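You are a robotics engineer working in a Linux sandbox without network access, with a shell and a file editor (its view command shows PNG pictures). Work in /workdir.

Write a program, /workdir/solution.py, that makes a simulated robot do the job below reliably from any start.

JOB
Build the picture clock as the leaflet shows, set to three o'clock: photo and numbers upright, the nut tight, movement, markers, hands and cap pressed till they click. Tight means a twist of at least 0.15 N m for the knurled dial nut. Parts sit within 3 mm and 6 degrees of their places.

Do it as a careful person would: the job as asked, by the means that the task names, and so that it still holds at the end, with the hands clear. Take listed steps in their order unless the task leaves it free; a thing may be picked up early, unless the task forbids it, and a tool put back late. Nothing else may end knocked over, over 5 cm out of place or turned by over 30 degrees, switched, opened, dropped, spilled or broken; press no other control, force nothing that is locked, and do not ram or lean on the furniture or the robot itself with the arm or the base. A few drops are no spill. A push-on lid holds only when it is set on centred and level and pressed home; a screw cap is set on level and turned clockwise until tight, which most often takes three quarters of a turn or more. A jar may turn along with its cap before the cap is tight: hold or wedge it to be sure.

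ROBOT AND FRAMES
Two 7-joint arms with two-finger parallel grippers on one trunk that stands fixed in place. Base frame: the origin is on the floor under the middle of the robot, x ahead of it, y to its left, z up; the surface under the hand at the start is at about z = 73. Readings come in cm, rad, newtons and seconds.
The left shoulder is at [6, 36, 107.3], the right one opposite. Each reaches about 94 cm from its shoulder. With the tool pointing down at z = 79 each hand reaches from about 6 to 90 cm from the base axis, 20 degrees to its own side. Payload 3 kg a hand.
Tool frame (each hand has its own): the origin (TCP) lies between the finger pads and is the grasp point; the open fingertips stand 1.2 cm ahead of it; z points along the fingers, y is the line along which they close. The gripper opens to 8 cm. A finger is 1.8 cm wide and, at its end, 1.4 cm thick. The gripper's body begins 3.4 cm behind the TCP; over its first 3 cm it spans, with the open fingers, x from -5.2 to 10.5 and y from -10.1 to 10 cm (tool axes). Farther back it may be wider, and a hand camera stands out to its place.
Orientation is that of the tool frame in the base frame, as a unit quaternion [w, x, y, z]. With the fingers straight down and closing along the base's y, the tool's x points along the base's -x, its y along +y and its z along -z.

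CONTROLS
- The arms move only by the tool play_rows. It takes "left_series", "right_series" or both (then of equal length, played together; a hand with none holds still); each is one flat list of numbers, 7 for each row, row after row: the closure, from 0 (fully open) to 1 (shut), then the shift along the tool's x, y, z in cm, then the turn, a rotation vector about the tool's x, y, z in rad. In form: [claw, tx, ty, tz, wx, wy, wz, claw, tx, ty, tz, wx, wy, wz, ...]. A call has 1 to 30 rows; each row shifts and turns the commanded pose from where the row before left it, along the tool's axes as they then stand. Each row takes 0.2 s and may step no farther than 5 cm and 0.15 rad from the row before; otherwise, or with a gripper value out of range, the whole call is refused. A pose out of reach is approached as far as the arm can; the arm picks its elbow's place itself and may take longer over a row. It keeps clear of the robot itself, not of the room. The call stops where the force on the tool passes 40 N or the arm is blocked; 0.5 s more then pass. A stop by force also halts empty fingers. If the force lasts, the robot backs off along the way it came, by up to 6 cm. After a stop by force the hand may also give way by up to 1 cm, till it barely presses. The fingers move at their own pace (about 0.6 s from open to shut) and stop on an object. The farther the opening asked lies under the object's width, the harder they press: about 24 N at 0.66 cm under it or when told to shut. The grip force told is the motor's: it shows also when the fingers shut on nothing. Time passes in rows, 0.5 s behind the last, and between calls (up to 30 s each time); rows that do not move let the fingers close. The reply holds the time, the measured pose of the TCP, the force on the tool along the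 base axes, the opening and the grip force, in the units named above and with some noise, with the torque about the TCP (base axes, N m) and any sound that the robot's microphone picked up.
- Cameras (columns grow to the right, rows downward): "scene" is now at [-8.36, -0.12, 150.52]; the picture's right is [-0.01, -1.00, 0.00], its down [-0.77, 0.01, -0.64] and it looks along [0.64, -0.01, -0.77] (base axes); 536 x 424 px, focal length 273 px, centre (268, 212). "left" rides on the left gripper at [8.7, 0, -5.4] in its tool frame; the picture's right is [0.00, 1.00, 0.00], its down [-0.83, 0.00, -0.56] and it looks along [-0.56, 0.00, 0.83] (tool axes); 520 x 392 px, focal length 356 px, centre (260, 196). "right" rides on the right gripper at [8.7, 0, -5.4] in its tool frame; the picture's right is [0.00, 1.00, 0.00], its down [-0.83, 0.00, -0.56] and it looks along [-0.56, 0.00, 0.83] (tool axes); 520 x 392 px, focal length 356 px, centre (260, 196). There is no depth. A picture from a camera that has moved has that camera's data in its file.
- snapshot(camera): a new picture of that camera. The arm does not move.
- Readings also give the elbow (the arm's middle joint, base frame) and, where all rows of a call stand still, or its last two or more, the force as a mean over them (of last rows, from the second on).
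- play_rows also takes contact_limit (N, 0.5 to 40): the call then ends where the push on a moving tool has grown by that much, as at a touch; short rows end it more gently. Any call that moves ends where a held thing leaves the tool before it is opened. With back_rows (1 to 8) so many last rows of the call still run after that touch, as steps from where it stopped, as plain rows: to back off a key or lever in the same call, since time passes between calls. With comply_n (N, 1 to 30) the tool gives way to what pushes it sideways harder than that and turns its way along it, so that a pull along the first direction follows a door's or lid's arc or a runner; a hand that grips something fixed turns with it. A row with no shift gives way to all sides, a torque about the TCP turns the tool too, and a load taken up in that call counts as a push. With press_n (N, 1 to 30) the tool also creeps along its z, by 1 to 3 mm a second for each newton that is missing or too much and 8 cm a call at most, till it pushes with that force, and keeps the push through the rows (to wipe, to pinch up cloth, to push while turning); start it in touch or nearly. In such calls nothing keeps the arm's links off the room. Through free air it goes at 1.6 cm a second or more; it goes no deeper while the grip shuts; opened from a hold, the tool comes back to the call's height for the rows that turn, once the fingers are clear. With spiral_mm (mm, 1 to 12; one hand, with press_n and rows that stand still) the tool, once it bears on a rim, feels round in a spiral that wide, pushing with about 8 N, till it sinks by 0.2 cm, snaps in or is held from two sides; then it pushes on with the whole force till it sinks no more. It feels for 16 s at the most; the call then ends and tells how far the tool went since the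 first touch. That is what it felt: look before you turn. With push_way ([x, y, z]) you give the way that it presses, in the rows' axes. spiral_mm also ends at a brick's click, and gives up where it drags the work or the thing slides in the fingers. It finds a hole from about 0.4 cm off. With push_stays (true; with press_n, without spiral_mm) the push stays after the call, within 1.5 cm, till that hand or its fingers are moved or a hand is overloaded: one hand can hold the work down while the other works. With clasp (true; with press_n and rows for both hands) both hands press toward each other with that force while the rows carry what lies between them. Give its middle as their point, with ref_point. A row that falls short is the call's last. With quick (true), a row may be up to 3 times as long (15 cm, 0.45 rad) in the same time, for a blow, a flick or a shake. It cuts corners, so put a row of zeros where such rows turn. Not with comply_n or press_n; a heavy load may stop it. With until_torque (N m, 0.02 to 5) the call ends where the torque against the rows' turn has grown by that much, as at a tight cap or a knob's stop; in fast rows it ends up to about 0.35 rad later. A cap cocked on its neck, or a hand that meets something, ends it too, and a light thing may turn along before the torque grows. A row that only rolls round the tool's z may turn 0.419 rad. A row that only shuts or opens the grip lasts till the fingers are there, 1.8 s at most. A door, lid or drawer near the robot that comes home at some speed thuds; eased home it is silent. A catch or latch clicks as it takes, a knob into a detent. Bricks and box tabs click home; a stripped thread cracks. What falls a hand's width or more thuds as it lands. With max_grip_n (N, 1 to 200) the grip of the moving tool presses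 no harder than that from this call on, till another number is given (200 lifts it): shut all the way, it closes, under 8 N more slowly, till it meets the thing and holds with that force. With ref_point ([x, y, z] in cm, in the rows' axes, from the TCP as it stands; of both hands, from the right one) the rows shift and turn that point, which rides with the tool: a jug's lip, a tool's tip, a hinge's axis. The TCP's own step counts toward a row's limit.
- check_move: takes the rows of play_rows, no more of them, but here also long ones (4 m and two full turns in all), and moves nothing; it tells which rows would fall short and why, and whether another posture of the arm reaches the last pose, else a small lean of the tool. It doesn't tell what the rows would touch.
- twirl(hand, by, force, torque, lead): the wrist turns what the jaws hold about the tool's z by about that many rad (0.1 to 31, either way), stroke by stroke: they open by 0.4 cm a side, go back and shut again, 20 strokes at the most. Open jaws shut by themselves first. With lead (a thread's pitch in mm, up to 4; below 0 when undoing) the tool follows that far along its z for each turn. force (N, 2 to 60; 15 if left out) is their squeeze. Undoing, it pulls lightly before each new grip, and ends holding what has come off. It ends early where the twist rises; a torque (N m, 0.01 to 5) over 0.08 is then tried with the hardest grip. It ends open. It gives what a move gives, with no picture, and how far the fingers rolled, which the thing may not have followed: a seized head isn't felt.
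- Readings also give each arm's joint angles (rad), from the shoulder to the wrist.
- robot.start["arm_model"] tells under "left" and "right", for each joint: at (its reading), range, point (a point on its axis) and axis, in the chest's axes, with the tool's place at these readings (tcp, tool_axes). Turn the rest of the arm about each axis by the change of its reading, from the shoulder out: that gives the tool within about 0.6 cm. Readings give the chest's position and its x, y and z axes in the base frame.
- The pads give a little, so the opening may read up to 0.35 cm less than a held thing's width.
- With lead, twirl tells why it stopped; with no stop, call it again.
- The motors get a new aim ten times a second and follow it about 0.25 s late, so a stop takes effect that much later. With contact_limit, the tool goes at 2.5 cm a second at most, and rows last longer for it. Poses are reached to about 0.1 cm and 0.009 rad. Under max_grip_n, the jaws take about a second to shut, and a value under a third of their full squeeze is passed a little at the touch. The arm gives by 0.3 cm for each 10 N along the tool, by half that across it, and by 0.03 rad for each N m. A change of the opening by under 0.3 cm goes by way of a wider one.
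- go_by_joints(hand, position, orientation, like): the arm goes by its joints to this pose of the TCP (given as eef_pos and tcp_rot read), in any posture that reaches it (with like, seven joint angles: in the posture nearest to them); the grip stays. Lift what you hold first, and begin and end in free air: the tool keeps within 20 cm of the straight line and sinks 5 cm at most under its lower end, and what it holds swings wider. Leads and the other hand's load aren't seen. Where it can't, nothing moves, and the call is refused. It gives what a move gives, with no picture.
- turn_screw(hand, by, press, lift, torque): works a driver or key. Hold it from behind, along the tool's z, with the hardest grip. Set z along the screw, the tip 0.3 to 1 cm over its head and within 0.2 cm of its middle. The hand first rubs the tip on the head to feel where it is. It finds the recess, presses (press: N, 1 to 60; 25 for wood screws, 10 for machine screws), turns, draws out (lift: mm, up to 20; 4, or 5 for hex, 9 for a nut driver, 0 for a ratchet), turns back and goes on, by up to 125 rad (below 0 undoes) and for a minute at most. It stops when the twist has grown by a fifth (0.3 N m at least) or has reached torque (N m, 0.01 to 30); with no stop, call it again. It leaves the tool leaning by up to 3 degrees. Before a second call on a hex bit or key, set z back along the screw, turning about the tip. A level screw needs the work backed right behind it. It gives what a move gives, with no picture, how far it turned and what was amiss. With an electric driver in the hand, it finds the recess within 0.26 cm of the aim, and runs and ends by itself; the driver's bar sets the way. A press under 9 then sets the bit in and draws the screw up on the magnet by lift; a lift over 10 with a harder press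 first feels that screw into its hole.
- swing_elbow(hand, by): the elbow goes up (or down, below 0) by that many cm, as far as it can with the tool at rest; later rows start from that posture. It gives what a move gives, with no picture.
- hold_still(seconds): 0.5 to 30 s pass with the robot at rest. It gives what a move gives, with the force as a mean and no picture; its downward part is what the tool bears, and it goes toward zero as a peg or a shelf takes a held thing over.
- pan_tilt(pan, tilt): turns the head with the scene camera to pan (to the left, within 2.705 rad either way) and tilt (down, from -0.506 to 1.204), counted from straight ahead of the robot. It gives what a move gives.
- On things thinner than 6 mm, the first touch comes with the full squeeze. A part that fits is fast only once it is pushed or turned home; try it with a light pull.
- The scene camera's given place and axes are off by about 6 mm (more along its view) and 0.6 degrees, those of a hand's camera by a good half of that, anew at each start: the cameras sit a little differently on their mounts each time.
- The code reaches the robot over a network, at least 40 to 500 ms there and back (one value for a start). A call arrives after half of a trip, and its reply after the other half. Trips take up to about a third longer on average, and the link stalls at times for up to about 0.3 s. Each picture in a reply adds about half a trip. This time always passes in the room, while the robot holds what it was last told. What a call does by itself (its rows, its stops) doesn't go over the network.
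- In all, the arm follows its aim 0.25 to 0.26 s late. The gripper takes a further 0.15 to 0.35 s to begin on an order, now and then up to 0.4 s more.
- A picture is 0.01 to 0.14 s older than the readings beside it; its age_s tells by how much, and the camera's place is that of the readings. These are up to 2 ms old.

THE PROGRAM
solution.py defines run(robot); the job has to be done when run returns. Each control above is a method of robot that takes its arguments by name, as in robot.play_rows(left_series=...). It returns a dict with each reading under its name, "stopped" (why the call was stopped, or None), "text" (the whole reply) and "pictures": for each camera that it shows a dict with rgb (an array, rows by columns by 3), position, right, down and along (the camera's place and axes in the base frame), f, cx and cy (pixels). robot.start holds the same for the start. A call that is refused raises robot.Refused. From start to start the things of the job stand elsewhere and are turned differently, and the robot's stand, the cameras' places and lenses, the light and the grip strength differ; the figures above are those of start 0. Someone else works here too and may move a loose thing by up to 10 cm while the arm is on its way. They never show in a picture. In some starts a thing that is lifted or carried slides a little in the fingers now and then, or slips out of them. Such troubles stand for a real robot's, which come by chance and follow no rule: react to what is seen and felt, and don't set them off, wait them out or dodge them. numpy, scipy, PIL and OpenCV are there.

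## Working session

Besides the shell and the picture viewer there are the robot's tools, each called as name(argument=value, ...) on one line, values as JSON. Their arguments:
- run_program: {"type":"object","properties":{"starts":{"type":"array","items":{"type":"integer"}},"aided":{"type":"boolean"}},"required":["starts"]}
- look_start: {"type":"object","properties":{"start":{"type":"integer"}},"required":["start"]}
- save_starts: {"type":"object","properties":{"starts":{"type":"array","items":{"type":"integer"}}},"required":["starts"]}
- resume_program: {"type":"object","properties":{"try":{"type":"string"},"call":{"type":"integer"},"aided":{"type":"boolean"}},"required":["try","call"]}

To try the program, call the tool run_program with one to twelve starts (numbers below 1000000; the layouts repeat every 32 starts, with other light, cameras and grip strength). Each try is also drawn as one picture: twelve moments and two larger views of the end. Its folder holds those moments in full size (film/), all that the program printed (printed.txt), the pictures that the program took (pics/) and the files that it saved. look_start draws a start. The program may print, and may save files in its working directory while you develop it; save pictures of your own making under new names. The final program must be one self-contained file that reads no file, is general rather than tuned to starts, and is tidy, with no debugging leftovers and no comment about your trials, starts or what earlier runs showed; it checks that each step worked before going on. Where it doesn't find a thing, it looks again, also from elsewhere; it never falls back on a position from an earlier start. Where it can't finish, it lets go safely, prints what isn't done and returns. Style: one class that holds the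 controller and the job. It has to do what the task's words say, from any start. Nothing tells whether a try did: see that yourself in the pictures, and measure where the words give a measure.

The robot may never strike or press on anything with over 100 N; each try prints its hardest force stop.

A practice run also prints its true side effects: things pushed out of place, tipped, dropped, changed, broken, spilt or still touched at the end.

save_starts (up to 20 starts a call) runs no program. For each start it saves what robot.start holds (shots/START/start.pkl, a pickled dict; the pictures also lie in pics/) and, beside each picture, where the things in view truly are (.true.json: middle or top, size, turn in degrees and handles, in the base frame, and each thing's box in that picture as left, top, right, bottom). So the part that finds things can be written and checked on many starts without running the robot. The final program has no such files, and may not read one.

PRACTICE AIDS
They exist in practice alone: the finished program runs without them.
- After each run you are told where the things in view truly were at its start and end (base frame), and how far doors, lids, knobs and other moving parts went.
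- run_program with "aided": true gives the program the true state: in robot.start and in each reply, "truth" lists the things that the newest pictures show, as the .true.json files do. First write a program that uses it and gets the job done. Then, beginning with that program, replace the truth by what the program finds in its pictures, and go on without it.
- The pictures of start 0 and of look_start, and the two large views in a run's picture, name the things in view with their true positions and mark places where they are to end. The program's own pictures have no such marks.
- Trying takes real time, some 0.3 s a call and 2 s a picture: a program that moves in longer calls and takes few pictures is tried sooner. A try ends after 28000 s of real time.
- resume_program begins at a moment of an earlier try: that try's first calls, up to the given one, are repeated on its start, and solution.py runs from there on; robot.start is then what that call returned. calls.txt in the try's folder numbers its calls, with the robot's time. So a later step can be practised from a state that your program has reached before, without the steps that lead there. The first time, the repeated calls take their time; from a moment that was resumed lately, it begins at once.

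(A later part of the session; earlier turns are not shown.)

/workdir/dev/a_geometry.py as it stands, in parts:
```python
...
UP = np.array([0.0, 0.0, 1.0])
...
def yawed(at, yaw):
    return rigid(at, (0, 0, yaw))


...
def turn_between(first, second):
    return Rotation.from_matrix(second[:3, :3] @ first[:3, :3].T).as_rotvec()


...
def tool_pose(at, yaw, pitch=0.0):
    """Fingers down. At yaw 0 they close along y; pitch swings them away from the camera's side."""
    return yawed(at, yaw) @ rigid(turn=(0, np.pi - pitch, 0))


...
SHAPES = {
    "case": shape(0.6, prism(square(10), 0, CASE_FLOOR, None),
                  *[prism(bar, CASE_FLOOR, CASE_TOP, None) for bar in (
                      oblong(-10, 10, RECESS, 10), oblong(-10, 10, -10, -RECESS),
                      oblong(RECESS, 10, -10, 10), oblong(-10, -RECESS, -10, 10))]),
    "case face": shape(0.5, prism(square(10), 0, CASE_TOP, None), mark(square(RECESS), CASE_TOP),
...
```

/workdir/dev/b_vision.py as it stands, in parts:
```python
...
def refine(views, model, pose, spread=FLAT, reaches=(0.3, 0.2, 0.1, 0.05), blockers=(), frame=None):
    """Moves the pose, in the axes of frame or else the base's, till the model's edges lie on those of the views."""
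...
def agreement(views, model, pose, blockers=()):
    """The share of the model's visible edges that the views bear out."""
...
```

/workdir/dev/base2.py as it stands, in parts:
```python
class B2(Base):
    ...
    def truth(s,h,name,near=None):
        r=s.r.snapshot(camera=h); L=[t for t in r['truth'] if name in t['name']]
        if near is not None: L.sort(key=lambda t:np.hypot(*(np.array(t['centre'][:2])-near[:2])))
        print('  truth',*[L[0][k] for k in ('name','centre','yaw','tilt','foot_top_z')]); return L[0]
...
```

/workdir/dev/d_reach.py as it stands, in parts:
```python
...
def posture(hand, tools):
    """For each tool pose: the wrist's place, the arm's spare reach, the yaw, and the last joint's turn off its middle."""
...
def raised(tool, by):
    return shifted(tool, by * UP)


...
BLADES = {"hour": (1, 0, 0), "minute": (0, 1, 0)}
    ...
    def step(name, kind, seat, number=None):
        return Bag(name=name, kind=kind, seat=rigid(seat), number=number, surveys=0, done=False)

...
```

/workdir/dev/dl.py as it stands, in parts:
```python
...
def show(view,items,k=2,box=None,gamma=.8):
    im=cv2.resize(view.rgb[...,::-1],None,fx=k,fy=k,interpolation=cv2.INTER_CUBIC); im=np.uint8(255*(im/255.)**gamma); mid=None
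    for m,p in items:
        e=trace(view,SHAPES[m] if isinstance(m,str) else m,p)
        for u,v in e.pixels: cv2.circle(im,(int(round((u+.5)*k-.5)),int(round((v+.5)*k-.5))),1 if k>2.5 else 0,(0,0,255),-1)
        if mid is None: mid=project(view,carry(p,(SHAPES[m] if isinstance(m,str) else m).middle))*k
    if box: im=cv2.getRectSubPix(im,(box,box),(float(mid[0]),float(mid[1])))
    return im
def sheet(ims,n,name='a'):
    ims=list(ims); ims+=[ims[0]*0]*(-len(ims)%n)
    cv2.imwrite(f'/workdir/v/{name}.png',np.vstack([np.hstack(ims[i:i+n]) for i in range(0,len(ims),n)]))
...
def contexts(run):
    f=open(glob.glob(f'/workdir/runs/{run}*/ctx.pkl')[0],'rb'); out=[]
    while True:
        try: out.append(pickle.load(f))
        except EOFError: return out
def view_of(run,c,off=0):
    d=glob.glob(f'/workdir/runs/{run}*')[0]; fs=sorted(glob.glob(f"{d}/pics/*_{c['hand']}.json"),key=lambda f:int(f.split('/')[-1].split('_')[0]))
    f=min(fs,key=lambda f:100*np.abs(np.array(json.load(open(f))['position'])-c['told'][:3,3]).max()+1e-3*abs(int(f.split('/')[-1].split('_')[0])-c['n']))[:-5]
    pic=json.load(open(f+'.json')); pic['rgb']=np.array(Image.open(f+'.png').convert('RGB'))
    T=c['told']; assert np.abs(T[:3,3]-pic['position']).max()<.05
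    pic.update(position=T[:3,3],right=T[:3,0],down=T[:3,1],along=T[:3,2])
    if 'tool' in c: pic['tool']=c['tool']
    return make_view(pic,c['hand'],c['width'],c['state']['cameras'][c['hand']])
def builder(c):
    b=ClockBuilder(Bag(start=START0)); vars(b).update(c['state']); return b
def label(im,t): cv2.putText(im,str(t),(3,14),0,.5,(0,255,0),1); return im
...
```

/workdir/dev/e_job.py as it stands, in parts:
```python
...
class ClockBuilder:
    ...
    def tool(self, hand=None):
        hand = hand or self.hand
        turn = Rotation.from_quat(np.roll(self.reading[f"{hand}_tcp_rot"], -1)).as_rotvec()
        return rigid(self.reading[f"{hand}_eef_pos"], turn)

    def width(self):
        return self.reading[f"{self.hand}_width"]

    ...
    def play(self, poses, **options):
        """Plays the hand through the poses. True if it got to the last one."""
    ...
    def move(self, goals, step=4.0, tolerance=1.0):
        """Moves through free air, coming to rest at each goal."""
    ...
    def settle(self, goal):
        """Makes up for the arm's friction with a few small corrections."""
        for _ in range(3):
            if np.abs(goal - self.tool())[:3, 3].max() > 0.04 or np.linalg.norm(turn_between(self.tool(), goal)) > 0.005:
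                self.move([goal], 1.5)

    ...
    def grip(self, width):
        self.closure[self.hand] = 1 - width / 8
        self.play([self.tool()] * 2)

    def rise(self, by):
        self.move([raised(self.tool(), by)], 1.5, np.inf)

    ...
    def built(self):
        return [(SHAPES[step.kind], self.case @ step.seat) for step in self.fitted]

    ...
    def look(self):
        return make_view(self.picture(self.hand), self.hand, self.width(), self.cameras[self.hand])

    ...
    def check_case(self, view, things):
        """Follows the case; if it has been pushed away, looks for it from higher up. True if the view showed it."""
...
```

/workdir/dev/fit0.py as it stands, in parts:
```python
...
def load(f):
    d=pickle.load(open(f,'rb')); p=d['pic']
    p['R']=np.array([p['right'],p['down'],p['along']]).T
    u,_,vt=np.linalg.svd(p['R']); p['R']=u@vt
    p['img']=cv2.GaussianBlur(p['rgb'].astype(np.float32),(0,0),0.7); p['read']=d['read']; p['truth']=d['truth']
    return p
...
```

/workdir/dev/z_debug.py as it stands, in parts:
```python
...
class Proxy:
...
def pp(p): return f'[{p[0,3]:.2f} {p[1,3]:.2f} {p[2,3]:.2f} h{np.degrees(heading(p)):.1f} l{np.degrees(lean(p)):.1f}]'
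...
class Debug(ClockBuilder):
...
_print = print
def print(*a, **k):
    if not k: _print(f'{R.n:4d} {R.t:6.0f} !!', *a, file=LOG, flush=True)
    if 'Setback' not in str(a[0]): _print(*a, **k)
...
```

View /workdir/v/a.png

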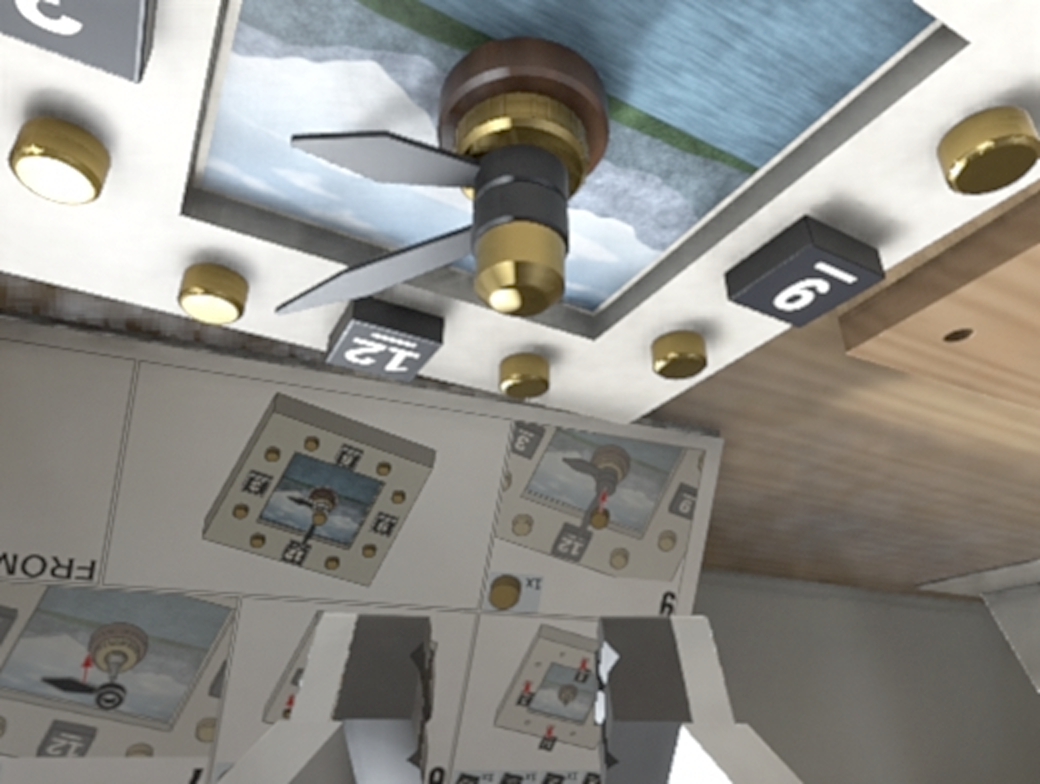

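```bash
cd /workdir; cat > dev/q46.py <<'E'
exec(open('/workdir/dev/dl.py').read())
np.set_printoptions(legacy='1.25')
run=sys.argv[1]; ns=list(map(int,sys.argv[2:])); ims=[]
f=open(f'runs/{run}/truth.pkl','rb')
while True:
    try: n,ts=pickle.load(f)
    except EOFError: break
    if ns[0]<=n<=ns[-1]:
        o=[(t['name'][:10],t['centre'],t['yaw'],t['tilt']) for t in ts if 'hand' in t['name']]
        if o: print(n,o)
for c in contexts(run):
    if c['n'] in ns:
        v=view_of(run,c); b=builder(c)
        it=[(b.held.part.kind,v.tool@b.held.pose)] if b.held else [(s.kind,b.case@s.seat) for s in b.fitted if s.kind in BLADES]
        ims.append(label(show(v,it,1.2,None,.6),c['n']))
sheet(ims,3)
E
timeout 200 python dev/q46.py 029_start129 683 686 692 708 712 720; grep "fits" runs/029_start129/log.txt | awk '$1>680'
```

```text
695 [('long minut', [76.0, -44.0, 73.4], -49.0, 0)]
696 [('long minut', [76.0, -44.0, 73.4], -49.0, 0)]
697 [('long minut', [76.0, -44.0, 73.4], -49.0, 0)]
698 [('long minut', [76.0, -44.0, 73.4], -49.0, 0)]
699 [('long minut', [76.0, -44.0, 73.4], -49.0, 0)]
700 [('long minut', [76.0, -44.0, 73.4], -49.0, 0)]
701 [('long minut', [76.0, -44.0, 73.4], -49.0, 0)]
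702 [('long minut', [76.0, -44.0, 73.4], -49.0, 0)]
703 [('long minut', [76.0, -44.0, 73.4], -49.0, 0)]
704 [('long minut', [76.0, -44.0, 73.4], -49.0, 0)]
705 [('long minut', [76.7, -44.7, 73.6], -66.0, 2)]
706 [('long minut', [76.8, -44.7, 76.2], -66.0, 2)]
707 [('long minut', [70.4, -15.1, 84.0], -124.0, 9)]
 683   1278   fits 0.53 d[0.01 0.02 0.01] r[ 0.    0.03 -1.9 ] 0.42 d[-0.16  0.06  0.12] r[-2.38  0.81 -1.7 ] 0.26
 686   1282   fits 0.50 d[ 0.05 -0.01 -0.03] r[-0.   -0.28  0.43] 0.43 d[-0.09 -0.04  0.03] r[ 2.05 -2.14  1.13] 0.27
 708   1318   fits 0.36 d[0.3  0.01 0.02] r[ 0.   -0.04  0.28] 0.34 d[ 0.5   0.04 -0.11] r[ 2.64 -3.36 -0.18] 0.33 0.30 0.24
 712   1322   fits 0.36 d[-0.24  0.   -0.01] r[-0.01  0.07 -1.23] 0.31 d[-0.15  0.06  0.47] r[-0.34 10.11  5.66] 0.31 0.23 0.24
 742   1375   fits 0.75 d[-0.05  0.03  0.02] r[ 0.02  0.07 -1.25] 0.70 d[-0.08  0.07  0.06] r[-0.41  0.78  0.47] 0.63
 746   1379   fits 0.76 d[-0.04  0.01  0.  ] r[-0.01  0.09  0.29] 0.69 d[-0.07  0.05  0.04] r[-0.7   0.82  1.54] 0.38
```

View /workdir/v/a.png

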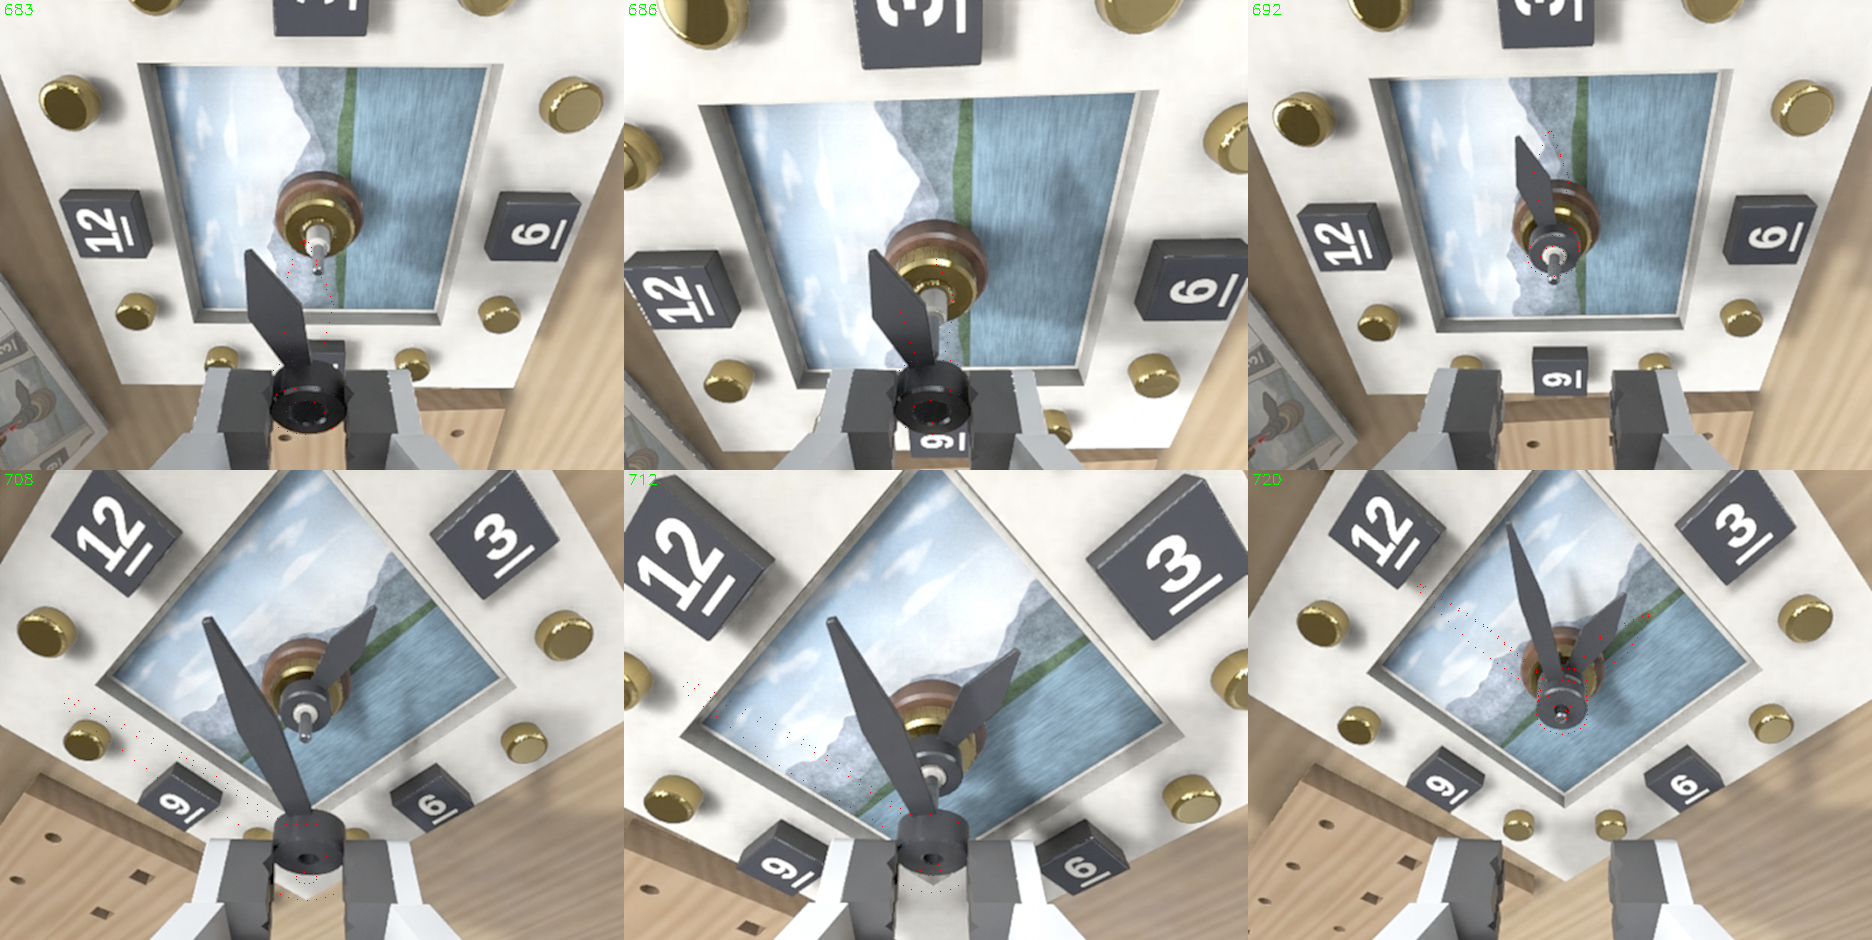

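```bash
cd /workdir; cat mkexp.py; sed -n '715,726p' runs/029_start129/calls.txt; ls runs/029_start129/st | sort -n | tail -5
python mkexp.py <<'E'
def run(robot):
    global R, B
    R = Proxy(robot); B = b = Debug(R); d = '/workdir/runs/029_start129'
    vars(b).update(pickle.load(open(f'{d}/st/720.pkl', 'rb')))
    b.walls, b.obstacles = map(np.float32, pickle.load(open(d + '/' + [f for f in os.listdir(d) if f.startswith('maps')][0], 'rb')))
    b.reading = R.hold_still(seconds=0.5)
    def spin(step):
        v = b.look(); seat = b.case @ step.seat; m = SHAPES[step.kind]
        fits = [refine([v], m, seat @ yawed((0, 0, 0), t), (.03, .03, .03, 0, 0, .2), (.3, .15, .1, .05), frame=seat) for t in np.arange(-1, 1, .1)]
        p = max(fits, key=lambda p: agreement([v], m, p)); _print(step.kind, np.degrees(turn_between(seat, p)[2]).round(1), round(agreement([v], m, p), 2)); return turn_between(seat, p)[2]
    hour, minute = b.steps[-3:-1]
    spin(hour); off = spin(minute)
    yaw = posture(b.hand, b.tool()[None]).yaw[0]
    tool = tool_pose((b.case @ minute.seat)[:3, 3] + 1.5 * UP, yaw)
    b.grip(3); b.move([raised(tool, 2)]); b.settle(tool); b.grip(0)
    for k in range(1, 7):
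        ok = b.play([b.tool(), tool @ yawed((0, 0, 0), off * k / 6), tool @ yawed((0, 0, 0), off * k / 6)])
        _print(k, ok, b.reading[b.hand + '_wrist_torque'], b.reading[b.hand + '_contact_force'], b.width(), re.findall('heard[^\n]*', b.reading['text']))
    b.grip(3); b.rise(6); b.check_case(b.look(), b.built()); _print(pp(b.case)); spin(hour); spin(minute)
E
```

```text
import sys,glob
s=''.join(open(f).read() for f in sorted(glob.glob('/workdir/dev/[a-e]_*.py')))
s=s[:s.index('def run(robot):')].replace("#DBG","")
open('/workdir/solution.py','w').write(s+"def log(*a): pass\ndp=true_near=log\n"+sys.stdin.read())
715 1329.2 s play_rows
716 1330.3 s play_rows
717 1336.6 s play_rows
718 1337.8 s play_rows
719 1339.7 s play_rows
720 1339.8 s snapshot
721 1341.7 s check_move
722 1346.8 s play_rows
723 1346.9 s snapshot
724 1349.7 s play_rows
725 1349.8 s snapshot
726 1351.6 s play_rows
640.pkl
668.pkl
692.pkl
720.pkl
726.pkl
```

resume_program(try="029_start129", call=720, aided=true)

```text
start 129: the program crashed; ended at 1542 s after 0 calls; force stops 3, the hardest at 40 N; side effects: none; picture: runs/030_start129/film.png
truly, at the start (base frame, cm): square clock case middle [70.7, -13.1, 74.8], turned -91.0 degrees; lake photo dial middle [69.0, -31.5, 73.7], turned -92.0 degrees; clock movement middle [61.6, -44.7, 76.1], turned -75.0 degrees; knurled dial nut middle [79.8, -33.6, 73.4], turned 18.0 degrees; number twelve tile middle [46.9, 16.6, 73.8], turned -57.0 degrees; number three tile middle [54.7, 7.7, 73.8], turned -166.0 degrees; number six tile middle [51.4, -22.1, 73.8], turned -21.0 degrees; number nine tile middle [52.9, -12.5, 73.8], turned 106.0 degrees; round hour stud middle [64.9, 0.9, 73.8], turned 0.0 degrees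; round hour stud middle [71.1, 28.2, 73.8], turned -78.0 degrees; round hour stud middle [79.0, 25.2, 73.8], turned 4.0 degrees; round hour stud middle [71.5, 26.6, 73.8], turned 146.0 degrees; round hour stud middle [61.2, 27.3, 73.8], turned 54.0 degrees; short hour hand middle [73.1, -55.9, 73.4], turned 8.0 degrees; long minute hand middle [76.0, -44.0, 73.4], turned -49.0 degrees; domed center cap middle [88.6, -48.4, 73.6], turned -141.0 degrees
truly, at the end (base frame, cm): square clock case middle [57.4, -27.6, 74.8], turned 65.0 degrees; lake photo dial middle [58.6, -28.2, 76.0], turned 65.0 degrees; number twelve tile middle [77.2, -14.0, 73.8], turned -93.0 degrees; number three tile middle [73.7, -25.8, 73.8], turned 157.0 degrees; number six tile middle [49.6, -18.7, 73.8], turned -7.0 degrees; number nine tile middle [52.9, -12.4, 73.8], turned 106.0 degrees; round hour stud middle [61.0, -8.7, 73.8], turned -15.0 degrees; round hour stud middle [76.5, -9.9, 73.8], turned 147.0 degrees; round hour stud middle [60.9, -17.2, 73.8], turned -161.0 degrees; round hour stud middle [76.1, -18.9, 73.8], turned 28.0 degrees; round hour stud middle [40.8, 2.1, 73.8], turned -159.0 degrees; round hour stud middle [72.7, -21.9, 73.8], turned -20.0 degrees; short hour hand middle [67.9, -14.8, 73.4], turned -92.0 degrees; long minute hand middle [70.1, -14.3, 74.2], turned -107.0 degrees; marker rack middle [66.0, 12.5, 73.8], turned -90.0 degrees; picture clock leaflet middle [95.3, -15.3, 86.3], turned -85.0 degrees
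Traceback (most recent call last):
  File "solution.py", line 1862, in run
    R = Proxy(robot); B = b = Debug(R); d = '/workdir/runs/029_start129'
        ^^^^^
NameError: name 'Proxy' is not defined
```

```bash
cd /workdir; ls; wc -l dev/*.py | tail -60; cat mk.sh; cat ed.py; cat lg.sh
```

```text
dev
dev_bak20
dev_bak21
dev_bak22
dev_bak23
ed.py
lg.sh
mk.sh
mkexp.py
pics
runs
shots
solution.py
start0
v
   225 dev/a_geometry.py
   227 dev/b_vision.py
    49 dev/base.py
    24 dev/base2.py
    30 dev/base3.py
   401 dev/c_scene.py
   293 dev/d_reach.py
   110 dev/dl.py
   713 dev/e_job.py
    69 dev/fit0.py
    29 dev/fitcase.py
    34 dev/fitparts.py
    19 dev/judge.py
    12 dev/q1.py
    28 dev/q10.py
    17 dev/q11.py
    18 dev/q12.py
    11 dev/q13.py
    36 dev/q14.py
    10 dev/q15.py
    20 dev/q16.py
     6 dev/q17.py
     9 dev/q18.py
     9 dev/q19.py
    21 dev/q2.py
    10 dev/q20.py
    22 dev/q21.py
    15 dev/q22.py
    14 dev/q23.py
     8 dev/q24.py
    13 dev/q3.py
    11 dev/q30.py
    12 dev/q31.py
     7 dev/q32.py
    16 dev/q33.py
     8 dev/q34.py
    15 dev/q35.py
    14 dev/q36.py
    12 dev/q37.py
    19 dev/q38.py
    21 dev/q39.py
     7 dev/q4.py
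    16 dev/q40.py
    13 dev/q41.py
    22 dev/q42.py
     9 dev/q43.py
    12 dev/q44.py
    14 dev/q45.py
    16 dev/q46.py
    11 dev/q5.py
     7 dev/q6.py
    15 dev/q7.py
    14 dev/q8.py
    20 dev/q9.py
    22 dev/t1.py
    15 dev/x_hand.py
    98 dev/z_debug.py
  2948 total
#!/bin/bash
# mk.sh [dev [run call] | final]
cd /workdir
if [ "$1" = final ]; then cat dev/[a-e]_*.py | grep -v '#DBG' > solution.py
else cat dev/[a-e]_*.py dev/z_debug.py > solution.py
 [ -n "$2" ] && sed -i "s/^RESUME = None/RESUME = ('$2', $3)/" solution.py
fi
python -c "import ast;ast.parse(open('/workdir/solution.py').read())"; wc -l solution.py
import sys
def sub(f,a,b,n=1):
    p='/workdir/dev/'+[x for x in ('a_geometry.py','b_vision.py','c_scene.py','d_reach.py','e_job.py','z_debug.py') if x[0]==f][0]; s=open(p).read()
    assert s.count(a)>=1,('missing',a[:60]); assert n==0 or s.count(a)==n,('count',s.count(a),a[:60])
    open(p,'w').write(s.replace(a,b))
def swap(f,start,end,new):
    p='/workdir/dev/'+[x for x in ('a_geometry.py','b_vision.py','c_scene.py','d_reach.py','e_job.py','z_debug.py') if x[0]==f][0]; s=open(p).read()
    assert s.count(start)==1,('start',s.count(start),start); a=s.index(start); b=s.index(end,a+len(start)) if end else len(s)
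    open(p,'w').write(s[:a]+new+s[b:])
L () 
{ 
    grep -v '^ *[0-9]* *[0-9]*     [a-z]*[0-9]*\[' runs/$1/log.txt | sed 's/stopped in row \([0-9]*\) ([a-z]* hand): /row \1 /; s/the force on the tool changed by as much as was asked.*pose[a-z ]*/TOUCH/; s/the force on the tool passed its limit at 40 N.*/FORCE40/' | cut -c1-${2:-200}
}
S(){ L $1 ${2:-175} | grep -v "contact_limit': [45]} .*w [0-9.]* $" | grep -v 'go_by_joints.*w [0-9.]* $' | sed 's/TRUE [a-z ]*/T /; s/play_rows //; s/contact_limit/cl/; s/it sank and bears again.*heard/SANK/; s/it sank and bears again.*/SANK/; s/ 73.00 / /'; }
```

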